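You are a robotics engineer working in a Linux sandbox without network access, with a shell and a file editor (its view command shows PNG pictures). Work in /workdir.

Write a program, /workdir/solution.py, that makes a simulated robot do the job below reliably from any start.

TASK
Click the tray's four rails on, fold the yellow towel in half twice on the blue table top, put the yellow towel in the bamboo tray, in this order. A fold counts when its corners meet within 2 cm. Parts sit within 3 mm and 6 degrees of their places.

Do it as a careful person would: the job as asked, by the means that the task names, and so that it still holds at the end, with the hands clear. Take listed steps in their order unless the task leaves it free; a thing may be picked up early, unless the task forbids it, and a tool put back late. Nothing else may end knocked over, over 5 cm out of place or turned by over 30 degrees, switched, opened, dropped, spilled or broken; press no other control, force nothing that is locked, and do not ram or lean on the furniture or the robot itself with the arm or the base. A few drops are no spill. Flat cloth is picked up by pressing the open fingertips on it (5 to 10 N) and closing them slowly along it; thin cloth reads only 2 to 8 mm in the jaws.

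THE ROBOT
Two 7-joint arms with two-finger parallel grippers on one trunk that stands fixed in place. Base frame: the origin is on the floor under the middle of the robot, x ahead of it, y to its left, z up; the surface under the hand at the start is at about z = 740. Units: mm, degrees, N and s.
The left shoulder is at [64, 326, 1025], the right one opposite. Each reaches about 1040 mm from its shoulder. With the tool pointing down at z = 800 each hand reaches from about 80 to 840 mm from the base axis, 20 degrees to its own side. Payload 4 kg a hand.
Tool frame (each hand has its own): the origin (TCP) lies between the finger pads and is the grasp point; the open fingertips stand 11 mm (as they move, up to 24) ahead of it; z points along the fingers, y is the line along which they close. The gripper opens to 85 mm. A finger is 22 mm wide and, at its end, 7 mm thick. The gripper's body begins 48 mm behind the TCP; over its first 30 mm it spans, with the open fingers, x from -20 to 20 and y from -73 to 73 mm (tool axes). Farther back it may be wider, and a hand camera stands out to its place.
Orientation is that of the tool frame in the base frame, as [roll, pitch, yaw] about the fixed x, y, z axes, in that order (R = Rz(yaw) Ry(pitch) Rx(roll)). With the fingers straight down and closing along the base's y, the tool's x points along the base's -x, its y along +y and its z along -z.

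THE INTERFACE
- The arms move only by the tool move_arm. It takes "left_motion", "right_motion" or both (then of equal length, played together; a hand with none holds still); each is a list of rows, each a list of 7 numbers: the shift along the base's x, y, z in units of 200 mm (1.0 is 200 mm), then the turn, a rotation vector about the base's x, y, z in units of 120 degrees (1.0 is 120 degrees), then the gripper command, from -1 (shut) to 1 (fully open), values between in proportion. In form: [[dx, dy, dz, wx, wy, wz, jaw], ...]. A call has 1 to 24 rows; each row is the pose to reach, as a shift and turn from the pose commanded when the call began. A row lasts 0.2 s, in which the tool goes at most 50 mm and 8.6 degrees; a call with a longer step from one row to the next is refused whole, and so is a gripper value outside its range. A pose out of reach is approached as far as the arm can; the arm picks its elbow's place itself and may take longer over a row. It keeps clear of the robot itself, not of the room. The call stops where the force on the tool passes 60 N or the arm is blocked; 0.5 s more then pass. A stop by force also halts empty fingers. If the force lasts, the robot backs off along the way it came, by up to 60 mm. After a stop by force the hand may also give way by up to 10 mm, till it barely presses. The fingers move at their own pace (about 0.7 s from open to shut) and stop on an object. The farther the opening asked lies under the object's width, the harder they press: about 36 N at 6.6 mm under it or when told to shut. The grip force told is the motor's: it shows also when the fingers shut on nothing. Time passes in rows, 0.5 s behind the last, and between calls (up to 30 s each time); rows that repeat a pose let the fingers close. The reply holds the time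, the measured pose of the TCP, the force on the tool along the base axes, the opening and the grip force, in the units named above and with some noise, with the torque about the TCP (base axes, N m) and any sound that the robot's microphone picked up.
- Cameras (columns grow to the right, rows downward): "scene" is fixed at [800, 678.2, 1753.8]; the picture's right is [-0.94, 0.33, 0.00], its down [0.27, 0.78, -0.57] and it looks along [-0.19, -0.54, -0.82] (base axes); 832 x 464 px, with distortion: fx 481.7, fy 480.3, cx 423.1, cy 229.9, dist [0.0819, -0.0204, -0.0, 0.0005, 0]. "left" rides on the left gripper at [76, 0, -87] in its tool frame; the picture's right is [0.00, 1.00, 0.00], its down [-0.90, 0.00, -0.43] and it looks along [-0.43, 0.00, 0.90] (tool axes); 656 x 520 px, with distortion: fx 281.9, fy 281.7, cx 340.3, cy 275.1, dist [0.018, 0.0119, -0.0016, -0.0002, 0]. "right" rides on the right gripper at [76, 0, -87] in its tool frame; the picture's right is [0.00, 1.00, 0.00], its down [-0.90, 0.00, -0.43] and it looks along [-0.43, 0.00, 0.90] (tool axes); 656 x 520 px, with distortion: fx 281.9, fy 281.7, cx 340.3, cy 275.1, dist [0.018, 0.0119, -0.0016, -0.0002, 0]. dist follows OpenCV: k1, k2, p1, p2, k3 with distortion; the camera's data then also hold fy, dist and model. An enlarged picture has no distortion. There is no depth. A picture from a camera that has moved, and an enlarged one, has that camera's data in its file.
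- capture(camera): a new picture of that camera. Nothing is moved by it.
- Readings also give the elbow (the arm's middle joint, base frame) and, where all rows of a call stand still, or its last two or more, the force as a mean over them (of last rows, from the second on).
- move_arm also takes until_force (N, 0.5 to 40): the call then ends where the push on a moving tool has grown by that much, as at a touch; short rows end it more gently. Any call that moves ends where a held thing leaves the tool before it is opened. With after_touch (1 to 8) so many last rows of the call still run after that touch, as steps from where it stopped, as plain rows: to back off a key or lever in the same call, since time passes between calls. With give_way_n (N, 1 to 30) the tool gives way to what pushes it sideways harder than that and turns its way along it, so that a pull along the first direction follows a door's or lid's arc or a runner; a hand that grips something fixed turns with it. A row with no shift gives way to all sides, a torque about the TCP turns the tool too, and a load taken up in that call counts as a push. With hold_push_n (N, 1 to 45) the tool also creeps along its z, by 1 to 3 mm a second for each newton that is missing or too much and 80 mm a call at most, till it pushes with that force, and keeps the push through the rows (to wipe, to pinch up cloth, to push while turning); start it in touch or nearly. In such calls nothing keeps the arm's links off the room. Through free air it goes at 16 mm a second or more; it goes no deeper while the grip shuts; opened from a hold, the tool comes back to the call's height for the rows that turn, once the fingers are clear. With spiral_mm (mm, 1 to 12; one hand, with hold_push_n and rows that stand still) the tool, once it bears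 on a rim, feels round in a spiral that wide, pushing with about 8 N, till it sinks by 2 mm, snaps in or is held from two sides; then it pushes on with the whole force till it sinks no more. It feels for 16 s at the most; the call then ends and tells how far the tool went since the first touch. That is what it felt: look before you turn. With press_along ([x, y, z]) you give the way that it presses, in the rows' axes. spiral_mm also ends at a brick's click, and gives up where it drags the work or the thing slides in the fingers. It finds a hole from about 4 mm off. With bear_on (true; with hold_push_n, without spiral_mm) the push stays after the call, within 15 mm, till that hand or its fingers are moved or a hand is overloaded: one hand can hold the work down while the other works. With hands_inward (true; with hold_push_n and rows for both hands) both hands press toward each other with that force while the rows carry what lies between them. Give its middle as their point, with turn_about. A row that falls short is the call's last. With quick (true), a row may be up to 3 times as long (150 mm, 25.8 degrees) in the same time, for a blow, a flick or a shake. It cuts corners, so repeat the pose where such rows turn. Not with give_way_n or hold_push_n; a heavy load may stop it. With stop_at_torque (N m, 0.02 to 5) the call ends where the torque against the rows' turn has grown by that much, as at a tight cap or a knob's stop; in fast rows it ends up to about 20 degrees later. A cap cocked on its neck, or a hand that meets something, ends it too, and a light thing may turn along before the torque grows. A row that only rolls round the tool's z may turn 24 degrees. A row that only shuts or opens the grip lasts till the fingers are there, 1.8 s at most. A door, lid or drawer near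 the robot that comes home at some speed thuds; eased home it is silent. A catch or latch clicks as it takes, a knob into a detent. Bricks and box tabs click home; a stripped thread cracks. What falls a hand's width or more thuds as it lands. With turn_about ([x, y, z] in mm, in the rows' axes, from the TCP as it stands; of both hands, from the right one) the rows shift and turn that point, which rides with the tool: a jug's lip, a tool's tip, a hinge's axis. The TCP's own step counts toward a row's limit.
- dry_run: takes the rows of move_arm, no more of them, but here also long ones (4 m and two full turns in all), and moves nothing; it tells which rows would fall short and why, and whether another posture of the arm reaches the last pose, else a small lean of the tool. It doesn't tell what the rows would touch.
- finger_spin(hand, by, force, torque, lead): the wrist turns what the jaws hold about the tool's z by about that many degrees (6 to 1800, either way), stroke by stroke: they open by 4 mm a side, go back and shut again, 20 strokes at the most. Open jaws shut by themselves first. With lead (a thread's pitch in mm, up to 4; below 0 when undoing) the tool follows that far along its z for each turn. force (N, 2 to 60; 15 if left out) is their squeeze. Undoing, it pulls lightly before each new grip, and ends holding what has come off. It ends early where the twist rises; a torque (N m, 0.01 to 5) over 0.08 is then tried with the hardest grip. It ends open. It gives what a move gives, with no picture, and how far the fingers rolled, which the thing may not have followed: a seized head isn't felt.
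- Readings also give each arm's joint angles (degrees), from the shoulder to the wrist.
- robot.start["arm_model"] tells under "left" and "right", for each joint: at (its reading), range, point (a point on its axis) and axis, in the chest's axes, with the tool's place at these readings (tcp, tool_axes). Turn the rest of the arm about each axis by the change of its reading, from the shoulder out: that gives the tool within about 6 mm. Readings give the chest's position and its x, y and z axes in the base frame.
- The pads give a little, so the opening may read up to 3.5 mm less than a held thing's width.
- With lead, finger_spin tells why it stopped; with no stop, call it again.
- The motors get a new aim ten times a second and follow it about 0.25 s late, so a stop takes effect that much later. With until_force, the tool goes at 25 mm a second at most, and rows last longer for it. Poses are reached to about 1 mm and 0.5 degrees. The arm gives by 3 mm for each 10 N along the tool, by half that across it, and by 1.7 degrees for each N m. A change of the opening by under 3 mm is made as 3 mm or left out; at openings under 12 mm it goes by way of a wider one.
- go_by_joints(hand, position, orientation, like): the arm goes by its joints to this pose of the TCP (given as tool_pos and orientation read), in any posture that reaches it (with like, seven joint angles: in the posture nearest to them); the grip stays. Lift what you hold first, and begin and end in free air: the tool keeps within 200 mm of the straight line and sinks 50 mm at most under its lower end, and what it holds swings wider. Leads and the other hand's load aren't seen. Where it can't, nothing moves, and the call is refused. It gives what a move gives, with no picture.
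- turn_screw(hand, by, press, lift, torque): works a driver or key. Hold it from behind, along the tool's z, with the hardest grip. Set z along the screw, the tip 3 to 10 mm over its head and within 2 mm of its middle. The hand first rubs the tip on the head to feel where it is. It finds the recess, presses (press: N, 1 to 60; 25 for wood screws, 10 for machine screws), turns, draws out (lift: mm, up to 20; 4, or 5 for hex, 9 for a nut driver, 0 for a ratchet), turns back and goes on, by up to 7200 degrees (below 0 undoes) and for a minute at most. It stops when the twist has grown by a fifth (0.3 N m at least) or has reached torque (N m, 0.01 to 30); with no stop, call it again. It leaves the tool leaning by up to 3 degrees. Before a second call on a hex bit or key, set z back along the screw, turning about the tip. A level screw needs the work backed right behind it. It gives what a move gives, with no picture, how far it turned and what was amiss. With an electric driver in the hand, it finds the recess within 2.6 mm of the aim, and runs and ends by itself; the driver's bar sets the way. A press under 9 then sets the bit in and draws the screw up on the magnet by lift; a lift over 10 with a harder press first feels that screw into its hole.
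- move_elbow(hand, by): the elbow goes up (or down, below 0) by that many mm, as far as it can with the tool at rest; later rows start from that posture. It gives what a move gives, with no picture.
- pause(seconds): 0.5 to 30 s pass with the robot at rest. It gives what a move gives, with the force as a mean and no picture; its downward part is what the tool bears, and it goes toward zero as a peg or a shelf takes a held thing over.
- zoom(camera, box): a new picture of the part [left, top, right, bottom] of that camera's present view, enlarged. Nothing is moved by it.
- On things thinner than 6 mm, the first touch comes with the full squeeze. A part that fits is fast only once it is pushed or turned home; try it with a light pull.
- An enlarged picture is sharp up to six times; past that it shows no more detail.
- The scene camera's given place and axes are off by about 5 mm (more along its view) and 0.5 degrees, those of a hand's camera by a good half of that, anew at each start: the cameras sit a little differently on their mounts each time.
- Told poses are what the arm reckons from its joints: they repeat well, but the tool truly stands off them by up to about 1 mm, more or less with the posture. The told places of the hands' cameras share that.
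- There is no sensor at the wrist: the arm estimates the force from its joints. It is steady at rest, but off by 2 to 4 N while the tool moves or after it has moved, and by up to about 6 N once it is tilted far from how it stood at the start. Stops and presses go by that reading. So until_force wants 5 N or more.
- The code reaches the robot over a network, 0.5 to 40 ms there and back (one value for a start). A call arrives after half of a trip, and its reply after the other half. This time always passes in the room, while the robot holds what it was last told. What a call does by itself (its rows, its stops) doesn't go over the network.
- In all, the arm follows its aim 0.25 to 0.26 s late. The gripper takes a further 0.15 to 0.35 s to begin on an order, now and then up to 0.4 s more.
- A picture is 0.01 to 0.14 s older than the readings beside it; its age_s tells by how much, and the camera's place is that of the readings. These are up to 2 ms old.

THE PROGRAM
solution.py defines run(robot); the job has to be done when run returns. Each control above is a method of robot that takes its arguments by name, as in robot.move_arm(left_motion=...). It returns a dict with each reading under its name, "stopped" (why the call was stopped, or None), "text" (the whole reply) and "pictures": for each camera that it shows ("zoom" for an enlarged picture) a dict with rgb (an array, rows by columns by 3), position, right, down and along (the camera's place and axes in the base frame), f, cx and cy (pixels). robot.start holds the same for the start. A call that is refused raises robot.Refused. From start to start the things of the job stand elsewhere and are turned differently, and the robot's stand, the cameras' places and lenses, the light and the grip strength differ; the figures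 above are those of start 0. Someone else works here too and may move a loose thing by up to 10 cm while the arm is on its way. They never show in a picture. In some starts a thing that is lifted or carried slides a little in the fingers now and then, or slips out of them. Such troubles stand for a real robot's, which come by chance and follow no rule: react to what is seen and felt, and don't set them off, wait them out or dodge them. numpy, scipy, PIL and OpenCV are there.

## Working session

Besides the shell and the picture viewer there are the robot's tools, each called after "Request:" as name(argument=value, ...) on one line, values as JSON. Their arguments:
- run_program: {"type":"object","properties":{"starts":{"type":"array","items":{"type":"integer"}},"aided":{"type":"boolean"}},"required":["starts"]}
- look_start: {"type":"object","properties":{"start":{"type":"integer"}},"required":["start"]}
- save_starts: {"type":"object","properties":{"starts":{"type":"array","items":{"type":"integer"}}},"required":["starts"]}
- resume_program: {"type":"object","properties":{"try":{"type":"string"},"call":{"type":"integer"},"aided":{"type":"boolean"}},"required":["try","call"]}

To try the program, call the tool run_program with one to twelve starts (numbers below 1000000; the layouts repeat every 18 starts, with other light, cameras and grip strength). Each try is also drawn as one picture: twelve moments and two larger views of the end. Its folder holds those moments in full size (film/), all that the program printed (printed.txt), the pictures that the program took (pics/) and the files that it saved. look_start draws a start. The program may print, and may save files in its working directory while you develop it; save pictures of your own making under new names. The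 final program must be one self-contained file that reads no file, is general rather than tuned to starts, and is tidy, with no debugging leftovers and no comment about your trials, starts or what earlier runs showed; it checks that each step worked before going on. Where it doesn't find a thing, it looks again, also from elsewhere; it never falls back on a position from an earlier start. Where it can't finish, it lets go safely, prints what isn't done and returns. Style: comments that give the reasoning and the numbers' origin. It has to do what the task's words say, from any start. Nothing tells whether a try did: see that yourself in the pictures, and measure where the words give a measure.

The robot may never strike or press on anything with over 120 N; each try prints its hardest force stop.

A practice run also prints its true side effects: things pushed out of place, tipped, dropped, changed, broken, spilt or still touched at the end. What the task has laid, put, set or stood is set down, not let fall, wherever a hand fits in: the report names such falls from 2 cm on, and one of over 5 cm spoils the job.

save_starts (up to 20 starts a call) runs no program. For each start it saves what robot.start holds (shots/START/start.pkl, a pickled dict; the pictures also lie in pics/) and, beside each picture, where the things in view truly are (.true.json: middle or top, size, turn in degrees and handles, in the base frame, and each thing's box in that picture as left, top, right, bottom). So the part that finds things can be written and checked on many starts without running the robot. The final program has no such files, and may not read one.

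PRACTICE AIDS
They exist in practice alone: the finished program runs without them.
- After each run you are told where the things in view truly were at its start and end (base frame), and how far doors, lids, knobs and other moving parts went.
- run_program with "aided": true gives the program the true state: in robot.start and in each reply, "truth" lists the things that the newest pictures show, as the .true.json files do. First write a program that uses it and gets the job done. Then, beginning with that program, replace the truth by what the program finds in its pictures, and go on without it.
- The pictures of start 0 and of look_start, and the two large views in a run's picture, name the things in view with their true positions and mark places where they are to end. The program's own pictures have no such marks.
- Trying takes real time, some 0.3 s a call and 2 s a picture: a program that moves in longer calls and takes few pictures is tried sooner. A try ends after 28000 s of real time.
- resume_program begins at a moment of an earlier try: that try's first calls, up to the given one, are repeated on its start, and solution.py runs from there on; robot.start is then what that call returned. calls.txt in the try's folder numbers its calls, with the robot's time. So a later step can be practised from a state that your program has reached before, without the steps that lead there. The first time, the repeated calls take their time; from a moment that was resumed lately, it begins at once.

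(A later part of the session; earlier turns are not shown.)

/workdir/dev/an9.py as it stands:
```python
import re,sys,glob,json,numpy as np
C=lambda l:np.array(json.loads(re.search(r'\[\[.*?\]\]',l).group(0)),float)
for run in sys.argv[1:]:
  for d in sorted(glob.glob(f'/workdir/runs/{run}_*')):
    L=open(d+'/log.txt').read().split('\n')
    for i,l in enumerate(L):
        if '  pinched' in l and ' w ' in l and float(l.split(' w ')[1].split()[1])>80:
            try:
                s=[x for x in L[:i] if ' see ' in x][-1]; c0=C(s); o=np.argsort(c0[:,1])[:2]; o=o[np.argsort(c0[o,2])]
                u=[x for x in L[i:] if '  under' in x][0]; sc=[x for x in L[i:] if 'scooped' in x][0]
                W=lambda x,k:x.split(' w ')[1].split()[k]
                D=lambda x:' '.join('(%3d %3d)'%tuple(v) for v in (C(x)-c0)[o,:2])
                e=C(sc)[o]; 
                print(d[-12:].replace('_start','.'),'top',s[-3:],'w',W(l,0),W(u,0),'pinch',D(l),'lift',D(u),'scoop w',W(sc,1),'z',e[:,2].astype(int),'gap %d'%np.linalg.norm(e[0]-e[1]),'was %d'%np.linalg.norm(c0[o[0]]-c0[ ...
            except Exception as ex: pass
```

```bash
cd /workdir; R=$(ls runs | tail -1 | cut -d_ -f1); echo $R; python3 dev/an4.py $R | cut -c1-200; python3 dev/an9.py $R
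```

```text
084
start191  0 {}
   281s] SPREAD [445.8 306.9 451.4 310.6] [5.2 4.2 5.2 5.2] 5.45
  F1 (0.88 0.00)  (-7.00 -2.00) (0.86 2.50)  (-5.00 -2.00) (0.84 4.00)  (-2.00 -4.00) (0.82 3.00)  (-1.00 -3.00)
     P1 ( 10   9) P2 ( 23 -11) [313.1 231.2 310.3 225.7] [3.9 6.2 6.2 3.7] 5.11 misfit 14.3
  ir P1 ( -3   6) P2 ( 11  -6) [313.9 227.2 318.1 221.1] [3.1 4.4 5.7 4.4] 1.46 misfit 6.38 top  765 759
  ir P1 ( -2   1) P2 (  9   0) [313.8 224.1 322.  225. ] [3.1 4.8 5.4 4.5] 1.24 misfit 5.99 top  759 753 w7.90 84.8 w6.50 2.30
  FOLD2  MAX 13  P2t (  3  12) P1t ( -2   6) P1b ( -3   5)  [158.9 232.8 169.3 227.2] [3.6 9.2 9.2 4.7] 2.84 misfit w10.4 7.90
  STOWED MAX 13  P2t (  4   2) P1t ( -2  12) P1b (  2   0)  [231.2 156.7 219.2 158.4] [3.9 3.9 3.9 6.4] [ 432.4 -29
  ! [409 560s] PRINT The rails are on, and the folded towel lies in the tray.
start192  0 {}
   442s] SPREAD [457.  317.4 446.8 316.4] [5.7 4.1 4.3 4.3] 2.41
  F1 (0.88 0.00)  (5.00 -1.00) (0.89 -3.00)  (2.00 0.00)
     P1 (  6  10) P2 ( 15  -2) [325.8 231.3 320.  225.8] [3.4 5.5 5.5 4.2] 4.12 misfit 14.6
  ir P1 ( -4   6) P2 ( 12   4) [320.8 227.4 326.  228.7] [3.5 7.6 7.6 4.8] 6.16 misfit 10.0 top  758 753
  ir P1 ( -5   4) P2 ( 10   5) [320.8 225.9 324.4 229.6] [2.7 7.4 7.4 2.9] 5.77 misfit 11.3 top  753 752 w7.70 85.1 w5.90 2.40
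  FOLD2  MAX 10  P2t (  5   7) P1t ( -1   2) P1b (  2  -1)  [155.5 236.2 170.5 230.5] [2.9 8.4 8.4 5.4] 0.15 misfit w8.80 9.70
  STOWED MAX 10  P2t (  6  -2) P1t (  1   3) P1b (  3  -1)  [230.6 153.3 214.6 157.3] [3.7 4.8 4.5 6.4] [ 450.2 -28
  ! [523 696s] PRINT The rails are on, and the folded towel lies in the tray.
start193  0 {}
   635s] SPREAD [454.  311.3 446.1 310.4] [3.7 3.7 7.1 3.4] 1.13
  F1 (0.88 0.00)  (3.00 -1.00) (0.89 -2.00)  (2.00 2.00)
     P1 ( 15   0) P2 ( 13  -6) [324.7 228.6 316.1 225.4] [4.5 4.  3.9 4.5] 1.33 misfit 9.21
  ir P1 (  7  -2) P2 (  6  -2) [320.2 227.9 319.5 226.8] [3.7 2.8 4.3 4.3] 2.98 misfit 7.85 top  764 753
  ir P1 (  6  -2) P2 (  3  -2) [318.  223.3 320.1 226.7] [3.1 2.7 4.9 4.9] 4.76 misfit 5.43 top  753 752 w7.20 85.2 w4.40 2.40
  FOLD2  MAX 13  P2t (  3  12) P1t (  7   1) P1b (  1   2)  [160.9 236.2 168.6 227.6] [5.  7.9 7.9 4.4] 2.49 misfit w7.20 8.00
  STOWED MAX 14  P2t (  2   8) P1t (  9  -3) P1b (  1   0)  [218.1 156.  219.4 153.7] [ 4.6  4.7  3.2 12.1] [ 443.8
  ! [693 898s] PRINT The rails are on, and the folded towel lies in the tray.
start194  0 {}
   497s] SPREAD [454.  318.  452.5 309. ] [3.8 4.2 3.7 3.1] 3.31
  F1 (0.88 0.00)  (5.00 -4.00) (0.88 -4.50)  (0.00 -1.00)
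     P1 ( 37   4) P2 ( 20  -4) [325.4 228.2 312.4 226.5] [4.6 4.6 4.5 8.7] 0.17 misfit 8.71
  ir P1 ( 31   4) P2 (  5  -1) [321.2 226.7 318.6 227.8] [3.2 4.8 4.8 4.3] 2.31 misfit 7.70 top  767 757
  ir P1 ( 30   6) P2 (  2   3) [320.2 225.9 322.3 226.5] [4.2 3.2 4.6 4.6] 1.55 misfit 6.26 top  757 758 w6.70 85.1 w6.30 3.30
  ! [496 671s] PRINT Trying again, because the fingers did not get the corner flat
  FOLD2  MAX 315  P2t ( -3   0) P1t (-268 -166) P1b (-281 -143)  [227.3 324.9 225.7 308.3] [ 3.3 10.2 10.2  3.5] 15.5 mi
  FOLD2  MAX 316  P2t ( -2  -2) P1t (-265 -172) P1b (-281 -145)  [224.3 321.2 227.2 315.7] [3.3 7.4 7.4 3.4] 7.41 misfit w7.80 85.1 w7.00 3.70
  ! [565 759s] PRINT Trying again, because the fingers did not get the corner flat
  FOLD2  MAX 318  P2t (-10  -2) P1t (-263 -178) P1b (-278 -149)  [227.5 326.8 225.7 306.7] [ 4.6 13.2 13.2  3.8] 14.5 mi
  FOLD2  MAX 321  P2t ( -9  -3) P1t (-267 -177) P1b (-278 -149)  [224.6 326.2 226.2 313.1] [ 3.5 12.3 12.3  2.9] 7.21 mi w7.00 85.1 w7.00 2.20
  FOLD2  MAX 38  P2t ( 10  37) P1t (  7   4) P1b (  0   4)  [163.4 234.9 167.  226.2] [8.7 6.2 6.2 8.7] 4.29 misfit w7.80 8.50
  STOWED MAX 25  P2t ( 15  20) P1t (  0   8) P1b ( -4   7)  [223.5 154.3 224.2 155.6] [5.3 5.3 3.5 5. ] [ 483.7 -28
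  ! [703 946s] PRINT The rails are on, and the folded towel lies in the tray.
start195  0 {}
   486s] SPREAD [458.3 318.2 442.5 309. ] [8.2 5.6 8.4 8.2] 22.5
  F1 (0.88 0.00)  (9.00 -3.00) (0.90 -6.00)  (-1.00 0.00)
     P1 (  9   6) P2 ( 14   3) [324.2 229.5 323.  227.5] [ 3.3 10.4 10.4  3.3] 14.4 misfit 11.0
  ir P1 ( -1   6) P2 ( 16   5) [320.5 228.6 322.5 225. ] [2.9 6.7 6.7 3. ] 10.7 misfit 9.11 top  758 756
  ir P1 ( -2   6) P2 ( 14   4) [319.  224.4 319.8 227.5] [3.8 4.5 4.5 3.8] 8.46 misfit 6.93 top  756 752 w5.50 84.8 w4.30 2.40
  FOLD2  MAX 17  P2t ( 17   2) P1t (  1   7) P1b (  2   0)  [160.7 234.8 166.6 226.5] [4.1 9.2 9.2 4.8] 7.50 misfit w9.20 8.40
  STOWED MAX 19  P2t ( 10   0) P1t ( -1  15) P1b (  3  -1)  [231.2 157.3 222.4 154.9] [4.6 3.5 4.3 4.7] [ 449.6 -28
  ! [557 752s] PRINT The rails are on, and the folded towel lies in the tray.
start196  0 {}
   410s] SPREAD [455.5 312.7 447.5 310.7] [4.  6.7 6.7 4. ] 9.03
  F1 (0.88 0.00)  (-1.00 -3.00) (0.87 -1.00)  (-2.00 -2.00)
     P1 ( 15  -3) P2 ( 15  -2) [321.2 228.  316.9 225.8] [4.1 5.7 6.7 6.7] 5.82 misfit 7.95
  ir P1 ( -1  -3) P2 (  6  -3) [316.4 223.  320.2 227. ] [4.2 4.2 4.2 4.2] 2.66 misfit 5.98 top  760 750
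  ir P1 ( -2  -3) P2 (  4  -3) [317.  222.2 320.2 228.2] [3.2 3.1 4.8 4.8] 1.87 misfit 8.48 top  750 750 w5.20 85.2 w3.20 2.30
  FOLD2  MAX 25  P2t ( -1  24) P1t (  0   1) P1b (  3  -1)  [155.9 237.1 169.5 223.6] [4.7 8.4 8.4 6.9] 7.03 misfit w8.50 8.10
  STOWED MAX 23  P2t (-10  18) P1t ( -9  15) P1b (  3  -1)  [225.3 151.3 217.8 169.9] [ 6.1  6.   8.6 11.2] [ 534.2
  ! [490 680s] PRINT The rails are on, and the folded towel lies in the tray.
start197  0 {}
   499s] SPREAD [451.  314.9 449.3 311.2] [3.9 3.9 4.7 3.9] 6.12
  F1 (0.88 0.00)  (9.00 1.00) (0.91 -4.00)  (1.00 0.00)
     P1 (  7   2) P2 ( 15   1) [324.4 227.9 320.9 225.8] [3.5 5.8 5.8 3.6] 1.00 misfit 7.82
  ir P1 (  2   4) P2 (  7   6) [318.8 228.2 322.7 225.2] [2.1 7.4 7.4 3. ] 3.21 misfit 8.45 top  755 752
  ir P1 (  2   4) P2 (  5   3) [319.  225.7 321.8 226.7] [3.6 5.9 5.9 3.6] 0.84 misfit 5.88 top  752 751 w6.40 85.1 w4.80 2.80
  ! [502 679s] PRINT Trying again, because the fingers did not get the corner flat
  FOLD2  MAX 319  P2t (  5  -3) P1t (-282 -136) P1b (-287 -133)  [230.2 322.1 223.7 316.6] [ 6.4  6.4 10.6 10.6] 4.18 mi
  FOLD2  MAX 320  P2t (  4  -2) P1t (-286 -128) P1b (-290 -129)  [224.6 323.4 228.  317.2] [5.4 5.4 4.8 3.4] 2.11 misfit w6.70 84.8 w6.40 2.50
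  FOLD2  MAX 16  P2t (  2  14) P1t ( 10   2) P1b (  2  -1)  [162.1 237.3 169.7 228.8] [4.2 9.6 9.6 2.8] 2.93 misfit w6.40 8.40
  STOWED MAX 10  P2t (  0   2) P1t (  4   8) P1b (  1  -1)  [225.  152.9 216.5 153.5] [12.4  9.4  8.6 13.2] [ 452.4
  ! [637 863s] PRINT The rails are on, and the folded towel lies in the tray.
start198  0 {}
   505s] SPREAD [449.9 316.1 453.2 310.3] [3.3 5.6 5.6 2.6] 13.9
  F1 (0.88 0.00)  (8.00 4.00) (0.91 -2.00)  (3.00 1.00)
     P1 (  3   2) P2 ( 13   1) [321.2 228.6 320.4 226. ] [3.9 5.6 5.6 3.9] 7.94 misfit 9.14
  ir P1 ( -1   4) P2 ( 12   4) [316.1 227.4 324.  227.4] [3.5 6.7 6.7 3.5] 10.2 misfit 7.97 top  755 752
  ir P1 ( -1   5) P2 ( 11   4) [315.6 227.3 323.6 227.2] [3.  6.2 5.7 2.6] 8.80 misfit 7.64 top  752 751 w8.80 85.3 w8.20 2.40
  FOLD2  MAX 11  P2t (  3  11) P1t ( -2  10) P1b ( -2   4)  [158.7 233.9 171.4 229.2] [2.9 9.8 9.8 3.9] 0.56 misfit w6.80 10.9
  STOWED MAX 12  P2t (  0   2) P1t ( -5  11) P1b ( -2   2)  [230.1 151.1 217.9 156.8] [4.4 9.3 4.4 4. ] [ 493.2 -28
  ! [577 765s] PRINT The rails are on, and the folded towel lies in the tray.
start199  0 {}
   592s] SPREAD [453.1 317.1 447.1 312.6] [3.7 6.  6.  3.7] 17.8
  F1 (0.88 0.00)  (10.0 -1.00) (0.90 -5.50)  (-1.00 0.00)
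     P1 (  5   4) P2 ( 11   2) [324.9 228.7 318.1 226.2] [4.2 4.8 4.8 4.2] 2.27 misfit 9.45
  ir P1 ( -2   6) P2 (  4   3) [320.5 225.7 319.6 227.7] [3.8 5.7 5.7 3.8] 1.74 misfit 7.42 top  754 749
  ir P1 ( -1   3) P2 (  3   3) [318.8 225.1 322.2 227.3] [2.8 4.  4.  3.9] 1.08 misfit 6.61 top  749 748 w6.90 85.2 w6.30 2.40
  FOLD2  MAX 15  P2t ( 14   6) P1t ( 12  -7) P1b (  9  -6)  [160.6 234.5 161.3 236.6] [10.4  5.8 11.1 11.1] 10.8 mi w8.10 7.50
  STOWED MAX 48  P2t ( 31 -36) P1t ( 12 -17) P1b ( 23 -33)  [253.2 144.8 234.4 170.2] [23.7  6.3 12.2 23.7] [ 453.6
  ! [661 910s] PRINT The rails are on, and the folded towel lies in the tray.
start200  0 {}
   470s] SPREAD [448.5 313.2 446.3 306.3] [3.7 4.2 4.2 3.7] 7.71
  F1 (0.88 0.00)  (-3.00 1.00) (0.87 2.00)  (-2.00 5.00) (0.88 5.50)  (-4.00 -2.00) (0.87 6.50)  (-3.00 -2.00)
     P1 ( 38   9) P2 ( 11   5) [319.4 227.1 320.4 216.4] [ 6.9 12.2 12.2  7. ] 7.53 misfit 15.1
  ir P1 ( 21  10) P2 (  0   6) [318.1 220.8 325.5 219. ] [3.9 3.9 5.8 6.7] 10.2 misfit 9.92 top  773 758
  ir P1 ( 20  12) P2 (  1   7) [317.2 227.1 326.6 217.7] [3.4 3.2 5.5 6. ] 4.47 misfit 12.6 top  758 758 w5.40 84.7 w4.80 2.70
  ! [508 651s] PRINT Trying again, because the fingers did not get the corner flat
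  FOLD2  MAX 322  P2t (  6   2) P1t (-264 -150) P1b (-283 -140)  [231.  326.2 219.4 303.9] [6.2 6.5 5.9 4. ] 11.0 misfit
  FOLD2  MAX 322  P2t (  5   2) P1t (-277 -132) P1b (-292 -123)  [226.1 326.1 217.  314.9] [4.1 5.6 4.7 3. ] 0.10 misfit w7.10 85.3 w6.10 2.40
  FOLD2  MAX 14  P2t ( -3   3) P1t ( -9  11) P1b ( -2   1)  [157.7 233.4 164.2 232.4] [4.6 7.  8.2 8.2] 9.51 misfit w7.50 8.80
  STOWED MAX 21  P2t (  0   1) P1t (-10  18) P1b ( -3   0)  [230.9 159.2 224.5 153.7] [5.4 8.6 8.6 5.4] [ 488.5 -28
  ! [646 836s] PRINT The rails are on, and the folded towel lies in the tray.
start201  0 {}
   331s] SPREAD [455.2 310.9 451.2 314. ] [4.1 3.1 3.5 4.1] 3.45
  F1 (0.88 0.00)  (2.00 4.00) (0.90 1.00)  (0.00 6.00) (0.91 4.00)  (-1.00 0.00)
     P1 (  3   9) P2 ( 14   3) [322.1 228.8 322.5 221. ] [ 5.8 12.  12.   5.6] 5.21 misfit 12.0
  ir P1 (-22  12) P2 (  2   7) [316.8 224.4 329.6 227.8] [ 4.3  4.2 10.4 10.4] 12.9 misfit 13.6 top  766 757
  ir P1 (-24  13) P2 (  0  10) [313.9 224.9 329.5 232.3] [ 4.1  3.2 11.6 11.6] 10.8 misfit 16.5 top  757 757 w7.20 85.1 w4.30 2.30
  FOLD2  MAX 39  P2t ( -7   4) P1t ( -2   9) P1b ( 26 -14)  [164.  238.1 169.5 226.7] [12.5  5.2 11.  11. ] 3.96 mi w7.20 10.4
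  STOWED MAX 181  P2t (-148  47) P1t (-155  85) P1b ( -3  14)  [226.  214.1 216.6 157.3] [44.1 44.1  3.2  3.7] [ 471. 
  ! s] PRINT Stopped, because the towel hangs over a rail. Not done: put the towel in the tray
start202  0 {}
   343s] SPREAD [442.5 310.8 451.3 309.6] [2.8 5.2 4.7 4. ] 5.72
  F1 (0.88 0.00)  (0.00 4.00) (0.89 2.00)  (-1.00 3.00)
     P1 ( 30   3) P2 ( 14   1) [318.2 225.  321.7 224.6] [ 3.6 10.6 10.6  4.3] 2.97 misfit 10.6
  ir P1 ( 26   5) P2 ( 11   4) [319.  226.3 324.2 223.9] [2.2 8.  8.  3.7] 3.51 misfit 8.25 top  763 758
  ir P1 ( 27   6) P2 ( 11   4) [317.2 224.6 321.1 223.9] [2.4 6.4 6.4 2.9] 2.95 misfit 6.36 top  758 758 w7.10 85.3 w4.80 3.20
  ! [387 526s] PRINT Trying again, because the fingers did not get the corner flat
  FOLD2  MAX 316  P2t (  6  -8) P1t (-266 -165) P1b (-281 -140)  [228.2 319.6 222.5 306.5] [5.9 5.9 5.7 4.4] 3.68 misfit
  FOLD2  MAX 317  P2t (  4  -1) P1t (-262 -160) P1b (-281 -140)  [223.8 318.7 224.1 317.8] [6.  6.  3.6 2.9] 2.18 misfit w6.40 85.3 w6.40 3.20
  ! [456 617s] PRINT Trying again, because the fingers did not get the corner flat
  FOLD2  MAX 318  P2t (  4  -2) P1t (-274 -144) P1b (-283 -139)  [224.9 320.9 223.7 309.3] [6.5 6.5 5.1 3.7] 2.11 misfit
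  FOLD2  MAX 319  P2t (  4  -3) P1t (-283 -136) P1b (-285 -139)  [222.3 321.8 226.  314. ] [4.4 4.8 4.8 3.7] 1.28 misfit w6.90 85.3 w6.40 2.80
  FOLD2  MAX 14  P2t (  0  14) P1t ( -2  10) P1b ( -2   4)  [157.5 231.5 169.9 226.2] [ 2.4 10.3 10.3  4.2] 3.39 mi w9.90 8.40
  STOWED MAX 12  P2t (  3   6) P1t ( -4  11) P1b (  1   1)  [230.9 152.  216.2 158.6] [4.9 4.1 3.4 6.8] [ 447.4 -28
  ! [589 796s] PRINT The rails are on, and the folded towel lies in the tray.
084.191 top 753 w 7.90 6.50 pinch (  6  -7) (  6  -8) lift ( 13  -8) ( 13  -9) scoop w 2.30 z [22 27] gap 8 was 2
084.192 top 752 w 7.70 5.90 pinch (  9  -9) (  8  -9) lift ( 14  -9) ( 14  -9) scoop w 2.40 z [22 23] gap 3 was 6
084.193 top 752 w 7.20 4.40 pinch (  5  -5) (  6  -6) lift ( 12  -6) ( 15  -6) scoop w 2.40 z [23 27] gap 11 was 6
084.194 top 758 w 6.70 6.30 pinch (  8  -6) (  8  -5) lift ( 15  -6) ( 15  -2) scoop w 3.30 z [18 24] gap 29 was 30
084.194 top 758 w 7.80 7.00 pinch (  7  -5) (  6  -4) lift ( 15  -4) ( 14   0) scoop w 3.70 z [19 25] gap 32 was 31
084.194 top 757 w 7.00 7.00 pinch (  5  -5) (  5  -3) lift ( 14  -4) ( 13   1) scoop w 2.20 z [17 28] gap 13 was 30
084.195 top 752 w 5.50 4.30 pinch ( 11  -8) ( 11  -7) lift ( 18 -11) ( 18 -10) scoop w 2.40 z [22 22] gap 5 was 6
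084.196 top 750 w 5.20 3.20 pinch ( 14 -11) ( 14 -10) lift ( 19 -12) ( 19 -11) scoop w 2.30 z [23 26] gap 5 was 4
084.197 top 751 w 6.40 4.80 pinch (  8  -7) ( 11  -7) lift ( 19 -13) ( 21 -13) scoop w 2.80 z [23 25] gap 7 was 4
084.197 top 751 w 6.70 6.40 pinch (  6  -6) (  8  -7) lift ( 10  -7) ( 12  -7) scoop w 2.50 z [23 25] gap 5 was 4
084.198 top 751 w 8.80 8.20 pinch (  8  -6) (  7  -7) lift ( 12  -6) ( 11  -7) scoop w 2.40 z [20 23] gap 5 was 5
084.199 top 748 w 6.90 6.30 pinch (  8  -8) (  7  -7) lift ( 15 -10) ( 14  -9) scoop w 2.40 z [23 25] gap 3 was 3
084.200 top 758 w 5.40 4.80 pinch (  8  -7) (  9  -8) lift ( 13  -6) ( 14  -8) scoop w 2.70 z [22 24] gap 22 was 23
084.200 top 757 w 7.10 6.10 pinch (  4  -6) (  7  -7) lift (  9  -6) ( 13  -8) scoop w 2.40 z [15 19] gap 7 was 17
084.201 top 757 w 7.20 4.30 pinch ( 12  -9) ( 10  -9) lift ( 19  -9) ( 14 -10) scoop w 2.30 z [28 22] gap 27 was 27
084.202 top 758 w 7.10 4.80 pinch (  8  -6) (  8  -7) lift ( 13  -5) ( 12  -7) scoop w 3.20 z [25 25] gap 30 was 27
084.202 top 758 w 6.40 6.40 pinch (  6  -6) (  7  -7) lift (  9  -4) ( 12  -6) scoop w 3.20 z [21 25] gap 26 was 27
084.202 top 749 w 6.90 6.40 pinch (  9  -6) (  9  -6) lift ( 13  -6) ( 12  -5) scoop w 2.80 z [22 22] gap 2 was 3
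```

```bash
cd /workdir; ls; wc -l dev/*.py; cat dev/b.sh; cat dev/foldwork.py
```

```text
dev
dev_071
dev_073
dev_074
dev_076
dev_077
pics
runs
shots
solution.py
start0
    18 dev/an1.py
    10 dev/an2.py
    18 dev/an3.py
    28 dev/an4.py
    19 dev/an5.py
    24 dev/an6.py
    20 dev/an7.py
    12 dev/an8.py
    15 dev/an9.py
    14 dev/chk.py
    11 dev/crop.py
    59 dev/cx.py
     2 dev/d24.py
    67 dev/dbg.py
    15 dev/ds.py
    48 dev/e1.py
    25 dev/e2.py
    91 dev/e3.py
    40 dev/e4.py
     4 dev/ed.py
   110 dev/ex.py
   318 dev/foldwork.py
    11 dev/force.py
    70 dev/hooks.py
    20 dev/ik.py
    10 dev/ld.py
   410 dev/lib.py
    10 dev/m1.py
     5 dev/m2.py
    14 dev/m3.py
    81 dev/main.py
    13 dev/mont.py
    13 dev/off.py
    29 dev/offl.py
     8 dev/ortho.py
     6 dev/pic.py
     9 dev/r1.py
    19 dev/r2.py
    47 dev/r3.py
   154 dev/rails.py
   372 dev/railwork.py
    10 dev/rows.py
     8 dev/t1.py
     9 dev/t10.py
    11 dev/t11.py
     9 dev/t2.py
    26 dev/t3.py
    10 dev/t4.py
     7 dev/t5.py
    18 dev/t6.py
     5 dev/t7.py
    12 dev/t8.py
     8 dev/t9.py
    16 dev/t_inhand.py
     3 dev/t_inhand2.py
    19 dev/t_rails.py
    28 dev/t_roll.py
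    12 dev/t_roll2.py
   103 dev/towel.py
   230 dev/towelwork.py
    91 dev/tray.py
     2 dev/var.py
     9 dev/x1.py
    18 dev/x2.py
    18 dev/x3.py
    25 dev/x4.py
    24 dev/x5.py
    20 dev/x6.py
    26 dev/x7.py
    19 dev/x8.py
     8 dev/x9.py
    11 dev/xq.py
  3084 total
#!/bin/sh
cd /workdir/dev; F=""; for f in lib tray rails railwork towel towelwork foldwork main; do [ -f $f.py ] && F="$F $f.py"; done
cat $F dbg.py "$@" > ../solution.py; python3 -m py_compile ../solution.py && rm -rf ../__pycache__; python3 chk.py; date


# ---------------------------------------------------------------- holding the towel by an edge

# How a hand holds an edge: its fingertips lie depth behind that edge and inset within the side edge.
# turn is its heading less that of the line from the right hand to the left; lean is how it lets go.
Hold = namedtuple("Hold", "depth inset turn lean")
PINCH = 42.0            # so much cloth buckles up between the jaws; less is too stiff
BITE, NIP = 26.0, 18.0  # a corner held flat: the fingertips' depth, and their inset
SLANT = 65.0            # the held edge's heading in the second fold, at which the leaning right hand stays in reach


def find_corner(bench, view, guess, outward):
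    """The corner of the cloth, within 50 mm of guess, that points in that direction."""
    level = grid(guess, angle(outward), (70, 50), TABLE_Z + 2, 1.0)
    reddish = (view.sample(level, view.red) > 0.22) & view.shows(level) & (bench.inside(level) > 3)
    labels, count = ndimage.label(ndimage.binary_opening(reddish, disc(1)))
    # Seen at a flat angle against the window the dye is pale, but still yellower than bamboo.
    dye = np.bincount(labels[view.sample(level, view.yellow - view.red) > 0.24], minlength=count + 2)[1:]
    points = level[labels == 1 + dye.argmax()][:, :2]
    reach = (points - guess) @ unit(outward)
    if dye.max() < 200 or reach.max() > 66:
        raise Mishap("a corner of the towel is not where it should be")
    # The middle of the outermost 4 mm of a right-angled corner lies 3 mm behind its point.
    return points[reach > reach.max() - 4].mean(0) + 3 * unit(outward)


def find_crease(view, guess, ahead):
    """How far beyond guess the cloth ends in that direction."""
    level = grid(guess, angle(ahead), (60, 15), TABLE_Z + 6, 1.0)
    blue = (view.sample(level, view.red) < 0.22) & view.shows(level)
    return float(np.median(np.where(blue.any(0), blue.argmax(0), 120))) - 60


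def find_gap(view, corner, along, span):
    """How far from the corner an edge that is held up beyond span has risen 18 mm off the top."""
    line = grid(corner + along * span / 2, angle(along), (span / 2, 0), TABLE_Z + 18, 1.0)
    return np.flatnonzero(ndimage.binary_opening(view.sample(line, view.red).ravel() > 0.18, np.ones(4))).max(initial=0)


def pinch_edge(bench, holds, corners, heading, inward, depth=PINCH, force=12, thickness=0.0):
    """One finger pins the cloth, the other stands just off its edge and sweeps that up against the first.
    The jaws lean so that the outer finger keeps to the top, on thick cloth ever more as they shut."""
    def astride(hand, corner, opening):
        lean = max(2.5, angle((max(opening, 8) + 7, thickness)))        # a finger is 7 mm thick
        tip = at(corner + depth * inward - SIDE[hand] * holds[hand].inset * way(heading), TABLE_Z + 8)
        return finger_pose(reaching(hand, tip, heading + holds[hand].turn, lean * inward, opening), -inward)

    span = depth + 12
    hover(bench, {h: astride(h, corners[h], span) for h in holds}, 70)
    seen = {h: find_corner(bench, bench.look(h), corners[h], SIDE[h] * way(heading) - inward) for h in holds}
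    if max(dist(seen[h], corners[h]) for h in holds) > 25:
        raise Mishap("the towel has been moved")
    first = {h: astride(h, seen[h], span) for h in holds}
    bench.move(**first)
    bench.move(**{h: bench.q[h] for h in holds}, rest=6, hold_push_n=force)
    sweep = {h: [changed(astride(h, seen[h], w), shift=bench.q[h][:3] - first[h][:3]) for w in np.linspace(span - 4, 0, 11)]
             for h in holds}
    try:
        bench.move(**sweep, rest=2, hold_push_n=force)
    except Mishap:      # cloth that springs off a finger as it buckles up counts as lost, and ends the call
        bench.move(**{h: changed(sweep[h][-1], at(sweep[h][-1], bench.q[h][2])) for h in holds}, rest=5, hold_push_n=force)
    if min(bench.width(h) for h in holds) < 0.7:
        raise Mishap("the fingers missed the cloth")
    return seen


def scoop(bench, corner, heading, inward, leeway):
    """The right hand goes under the edge beside the left, which holds it up, runs along it and takes the
    corner flat between the pads. A pinch there would curl the corner and shift its layers. Returns where
    it lay, or None with the hand withdrawn."""
    def jaws(far, depth, opening, rise=0.0):
        # At 58 degrees the open knuckles just clear the top; the lower finger is 7 mm thick.
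        tip = at(corner + far * along + depth * inward, TABLE_Z + 7 + rise)
        return finger_pose(tip_pose(tip, heading - 180, 58 * inward, opening), inward)

    along = way(heading)
    span = (tip_of(bench.q["left"])[:2] - corner) @ along
    high = 150 * (bench.q["right"][2] > 850)
    bench.move(right=[jaws(span - 90, -35, 70, high), jaws(span - 90, -20, 70)])
    view = bench.look("right")
    seen = find_corner(bench, view, corner + 15 * along, -along - inward)
    dbg_seen(bench, corner, seen)
    # A clean lift draws the corner 10 to 20 mm along; more shows that the edge has curled down.
    if (seen - corner) @ along > 24 * leeway:
        return None
    # Go in just where the edge hangs clear: any nearer to the left hand, the upper finger meets the upper layer.
    entry = np.clip(find_gap(view, corner, along, span - 35) + 6, span - 100, span - 55)
    dbg_entry(span - entry)
    bench.move(right=jaws(entry, -20, 85))
    bench.move(right=jaws(entry, 34 + 8 * ramp(entry - span, -85, -60), 85), step=8)
    dbg_mark(bench, "entered")
    # The lift has swung the corner outward, by 8 mm as a rule; the finger pushes half of that back.
    corner = seen - inward * ((seen - corner) @ inward - 8) / 2
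    bench.move(right=jaws(NIP, BITE, 50), step=8)
    bench.move(right=[jaws(NIP, BITE, w) for w in (40, 30, 22, 14, 6, 0)], rest=2)
    dbg_mark(bench, "scooped", 0)
    if abs(bench.width("right") - 2.35) < 0.3 * leeway ** 3:       # two layers, laid flat
        return corner
    bench.move(right=[jaws(NIP, BITE, 40), jaws(NIP, -40, 40)], step=10)
    return None


def take_side(bench, corner, crease, inward, holds, leeway):
    """Take a side of the folded towel: the left hand pinches it near the crease, where the layers can't
    shift, and lifts it; the right hand scoops the loose end. leeway, from 1 up, loosens the checks."""
    along, pinch = unit(crease - corner), {"left": holds["left"]}
    crease = pinch_edge(bench, pinch, {"left": crease - 8 * along}, angle(along), inward, force=20, thickness=2.5)["left"]
    down = bench.q["left"].copy()
    carry(bench, [{"left": changed(down, lean=2.5 * inward, shift=at(-8 * along, 70))}], 12)
    held = scoop(bench, corner, angle(along), inward, leeway)
    if held is None:
        down = changed(down, lean=2.5 * inward, shift=8 * UP)
        bench.move(left=down, step=12)
        release(bench, pinch, {"left": down}, -inward)
        raise Mishap("the fingers did not get the corner flat")
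    return {"left": crease, "right": held}


def holding(holds, corners, heading, ahead, place, share=1.0):
    """The hands in the upright planes that run ahead from these corners. place(hand) tells how far and
    how high; share is the part of its last lean that a hand has by then."""
    station = {}
    for hand, hold in holds.items():
        far, high = place(hand)
        spot = corners[hand] - SIDE[hand] * hold.inset * way(heading) + far * ahead
        station[hand] = reaching(hand, at(spot, TABLE_Z + high), heading + hold.turn, share * hold.lean * ahead, 0)
    return station


def ends(middle, heading, width):
    return {h: middle + SIDE[h] * way(heading) * width / 2 for h in HANDS}


def hang_up(bench, holds, corners, heading, inward, goal, turn, height, least=0.35):
    """Peel the cloth off the top by its held edge, and swing it round until that edge stands so high
    over the goal with that heading. The hands keep their distance."""
    sense = np.sign(inward @ across(way(heading)))
    start = (corners["left"] + corners["right"]) / 2
    width = dist(*(tip_of(bench.q[h]) for h in HANDS)) + sum(hold.inset for hold in holds.values())
    stations = []
    for done, rise in ((0.0, 0.12), (0.3, 0.4), (0.6, 0.7), (0.85, 1.0), (1.0, 1.0)):
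        turned = heading + done * (turn - heading)
        middle = start + done * (goal - start) + inward * (35 + 0.35 * height * rise) * (1 - done)
        stations.append(holding(holds, ends(middle, turned, width), turned, sense * across(way(turned)),
                                lambda h: (0.0, rise * (height - holds[h].depth)), 1 - (1 - least) * (0.15 + 0.85 * done)))
    carry(bench, stations, 20)
    bench.move(**stations[-1], rest=8)      # till it has stopped swinging
    return ends(goal, turn, width)


def release(bench, holds, poses, outward, wide=44.0):
    """Open so that the held edge springs flat, with the finger still that could drag it. A hand that
    has a finger under the cloth draws it out before it rises."""
    under = {h: holds[h].lean > 0 for h in holds}
    opened = {h: [finger_pose(changed(poses[h], opening=w), -outward if under[h] else outward)
                  for w in np.linspace(12, 24 if under[h] else wide, 4)] for h in holds}
    bench.move(**opened)
    dbg_mark(bench, "open")
    away = {h: [-(30 + 20 * (holds[h].lean > 45)) * axes(poses[h])[:, 2] * [1, 1, holds[h].lean < 45] + z * UP if under[h]
                else (z + 30) * UP for z in (0, 50)] for h in holds}
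    bench.move(**{h: [reaching(h, tip_of(q[-1]) + shift, q[-1][3], q[-1][4:6], q[-1][6]) for shift in away[h]]
                  for h, q in opened.items()}, step=10)
    dbg_mark(bench, "off")


# ---------------------------------------------------------------- folding

class Fold:
    """Lay the lower part of the hanging cloth ahead from about these corners, and the upper part back
    on it. Turning an edge over would leave the held part tucked under; this way it keeps its face up."""

    def __init__(self, bench, holds, corners, heading, length):
        self.bench, self.holds, self.corners, self.heading = bench, holds, corners, heading
        self.ahead = across(way(heading)) * (1 if heading < 80 else -1)
        self.shift = {h: 0.0 for h in HANDS}
        self.crease = length / 2 - 3       # the bend itself takes 6 mm
        self.top = {h: self.crease - holds[h].depth for h in HANDS}      # from there to the fingertips

    def go(self, place, share, step=15):
        corners = {h: self.corners[h] + self.shift[h] * way(self.heading) for h in HANDS}
        station = holding(self.holds, corners, self.heading, self.ahead, lambda h: place(h, self.top[h]), share)
        carry(self.bench, [station], step)
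        return station

    def touch_down(self, brush, share):
        """The lower edge meets the top at a flat angle, so that it trails instead of stubbing. A corner
        that stubs all the same leaves a pleat and lies 40 mm askew, twice what is usual: then begin anew."""
        hung = self.corners
        for attempt in range(4):
            if attempt:
                self.corners = hung
                self.bench.move(**self.go(lambda h, top: (-brush, self.crease + top + 40), 0.35), rest=8)
            self.go(lambda h, top: (40 - brush, self.crease + top + 8), 0.35)
            self.go(lambda h, top: (80, self.crease + top - 19), 0.35)
            self.lay_lower()
            try:
                self.find_corners(share)
            except Mishap:
                continue
            if abs((self.corners["left"] - self.corners["right"]) @ self.ahead) < 27 + 6 * attempt:
                return
        raise Mishap("the towel does not lie down smoothly")

    def lay_lower(self):
        """Going 45 mm beyond the crease draws the lower part taut."""
        self.go(lambda h, top: (self.crease + 45, top), 0.3)
        self.go(lambda h, top: (self.crease + 5, top - 2), 0.3)

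    def find_corners(self, share):
        """Each hand goes by its own camera, whose error cancels between taking a corner and laying it.
        The hands keep their distance, though; the right takes that share of what the two then differ by."""
        side, width = way(self.heading), (self.corners["left"] - self.corners["right"]) @ way(self.heading)
        self.corners = {h: find_corner(self.bench, self.bench.look(h), self.corners[h], SIDE[h] * side - self.ahead)
                        for h in HANDS}
        dbg_corners(self.bench, self.corners)
        excess = side * (width - (self.corners["left"] - self.corners["right"]) @ side)
        self.corners = {"left": self.corners["left"] + (1 - share) * excess, "right": self.corners["right"] - share * excess}

    def lay_upper(self, taut):
        """The crease rolls back while the upper part is drawn taut, and stays once that lies on the lower."""
        self.go(lambda h, top: (self.crease, 0) + taut * top * way(128), 0.6, 12)
        self.go(lambda h, top: (self.crease - 0.73 * top, 0.3 * top), 0.9, 12)

    def lower_lengths(self):
        inset = {h: -SIDE[h] * 35 * way(self.heading) for h in HANDS}
        return {h: self.crease + find_crease(self.bench.look(h), self.corners[h] + self.crease * self.ahead + inset[h], self.ahead)
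                for h in HANDS}

    def set_down(self, short, high):
        return self.go(lambda h, top: (self.crease - top + short[h], high[h]), 1.0, 12)


def first_fold(bench, left, right):
    """Take the hem between these corners, and leave the towel with both hems toward the robot."""
    heading = angle(left - right)
    inward = -across(way(heading))
    holds = {h: Hold(PINCH - 4, 20.0, 0.0, 0.0) for h in HANDS}
    corners = pinch_edge(bench, holds, {"left": left, "right": right}, heading, inward)
    # The right hand needs 160 mm beside the tray for the second fold.
    middle, ahead = np.array([near_x(bench) + 35, free_y(bench, TOWEL[1] + 130, 60) + 65]), way(0)
    bench.towel = middle + ahead * TOWEL[0] / 4
    corners = hang_up(bench, holds, corners, heading, inward, middle - 40 * ahead, 90, TOWEL[0] + 30)
    fold = Fold(bench, holds, {h: corners[h] + 40 * ahead for h in HANDS}, 90, TOWEL[0])
    fold.touch_down(40, 0.5)
    # The crease must lie half the length from the lower corners on both sides. A tauter upper part rolls
    # it back, and 2 mm of sideways pull turn it by 1 mm.
    taut, shift = 0.88, 0.0
    for attempt in range(7):
        if attempt:
            fold.go(lambda h, top: (fold.crease - 0.45 * top, 0.7 * top), 0.6)
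            fold.shift = {h: 0.0 for h in HANDS}
            fold.lay_lower()
            fold.find_corners(0.5)
        fold.shift = {h: shift for h in HANDS}
        fold.lay_upper(taut)
        errors = {h: length - TOWEL[0] / 2 + 1 + SIDE[h] for h, length in fold.lower_lengths().items()}
        dbg_trial(bench, (taut, shift), list(errors.values()))
        if max(map(abs, errors.values())) <= 2.5 + attempt / 2:
            break
        taut = np.clip(taut + (errors["left"] + errors["right"]) / 2 / fold.top["left"], 0.75, 1.0)
        shift = np.clip(shift - (errors["left"] - errors["right"]) / 2, -20, 20)
    # Set down short, the hem springs out flat as it is let go; laid to its full length it would curl under.
    fold.shift = {h: 4.0 for h in HANDS}
    release(bench, holds, fold.set_down({"left": 16, "right": 21}, {h: 35 for h in HANDS}), -ahead)


def second_fold(bench, shape, leeway):
    """Take the right side, and leave the towel with its corners away from the robot."""
    corner, crease = shape.side(3)
    heading = angle(crease - corner)
    inward, ahead = across(way(heading)), across(way(SLANT))
    holds = {"left": Hold(36.0, 26.0, 0.0, -5.0), "right": Hold(BITE, NIP + 7, -180.0, 58.0)}
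    corners = take_side(bench, corner, crease, inward, holds, leeway)
    middle = np.array([near_x(bench) + 210, free_y(bench, 480, 30)])
    bench.towel = middle + ahead * TOWEL[1] / 4
    corners = hang_up(bench, holds, corners, heading, inward, middle - 90 * ahead, SLANT, TOWEL[1] + 30)
    fold = Fold(bench, holds, {h: corners[h] + 90 * ahead for h in HANDS}, SLANT, TOWEL[1])
    fold.touch_down(90, 0.0)
    fold.shift = {"left": 5.0, "right": 3.0}
    fold.lay_upper(0.9)
    dbg_trial(bench, 0.9, list(fold.lower_lengths().values()))
    # The finger that is drawn out from under the corner takes it 6 mm along.
    release(bench, holds, fold.set_down({"left": 0, "right": 6}, {"left": 10, "right": 14}), -ahead)


def smooth(bench, cloth, shape):
    """The upper layer was laid slack. Stroke it out along both sides while the crease is held down, and
    then along its hem. The lower layer lies taut already, and stays."""
    far_right, far_left, near_left, near_right = shape.corners
    hem = unit(near_left - near_right)
    for crease, corner, inward in ((far_left, near_left, -22 * hem), (far_right, near_right, 22 * hem)):
        out = unit(corner - crease)
        slide(bench, cloth, [[crease + inward + 26 * out] * 2, [corner + inward - back * out for back in (40, 10)]], 6)
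    slide(bench, cloth, [[corner - 20 * out - side * inset * hem for inset in (26, 18)]
                         for corner, side in ((near_left, 1), (near_right, -1))], 6)


def stow(bench, shape):
    """Carry the twice folded towel by its crease, where the layers can't shift, and draw it in over the
    tray's far rail. Let down on its end it would buckle; this way it trails and comes to lie flat."""
    left, right = shape.side(1)
    heading, turn = angle(left - right), 90 + wrap(bench.tray[2] - 90, 180)
    inward, ahead = -across(way(heading)), -across(way(turn))
    holds = {h: Hold(54.0, 26.0, 0.0, -12.0) for h in HANDS}
    # Four layers need a deeper pinch to buckle up, and a firmer one lest they slide under the finger.
    corners = pinch_edge(bench, holds, {"left": left, "right": right}, heading, inward, 58.0, 28, 3.5)
    corners = hang_up(bench, holds, corners, heading, inward, shape.corners.mean(0), turn, 270)
    corners = ends(bench.tray[:2], turn, dist(*corners.values()))
    # 120 mm hang from the fingers, which go round the rail's top (106 ahead, 52 high) at about 90 mm. They sink
    # below it only as the end slips off: propped up steeply, its upper half would topple back.
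    for far, high, share in ((167, 225, 0), (162, 161, 0), (118, 136, 0), (72, 119, 0.2), (40, 91, 0.4), (15, 66, 0.7),
                             (-5, 42, 1), (-26, 20, 1)):
        down = holding(holds, corners, turn, ahead, lambda h: (far, high), share)
        carry(bench, [down], 15)
    dbg_mark(bench, "down", 0)
    release(bench, holds, down, -ahead, 50)
    bench.towel = bench.tray[:2]
```

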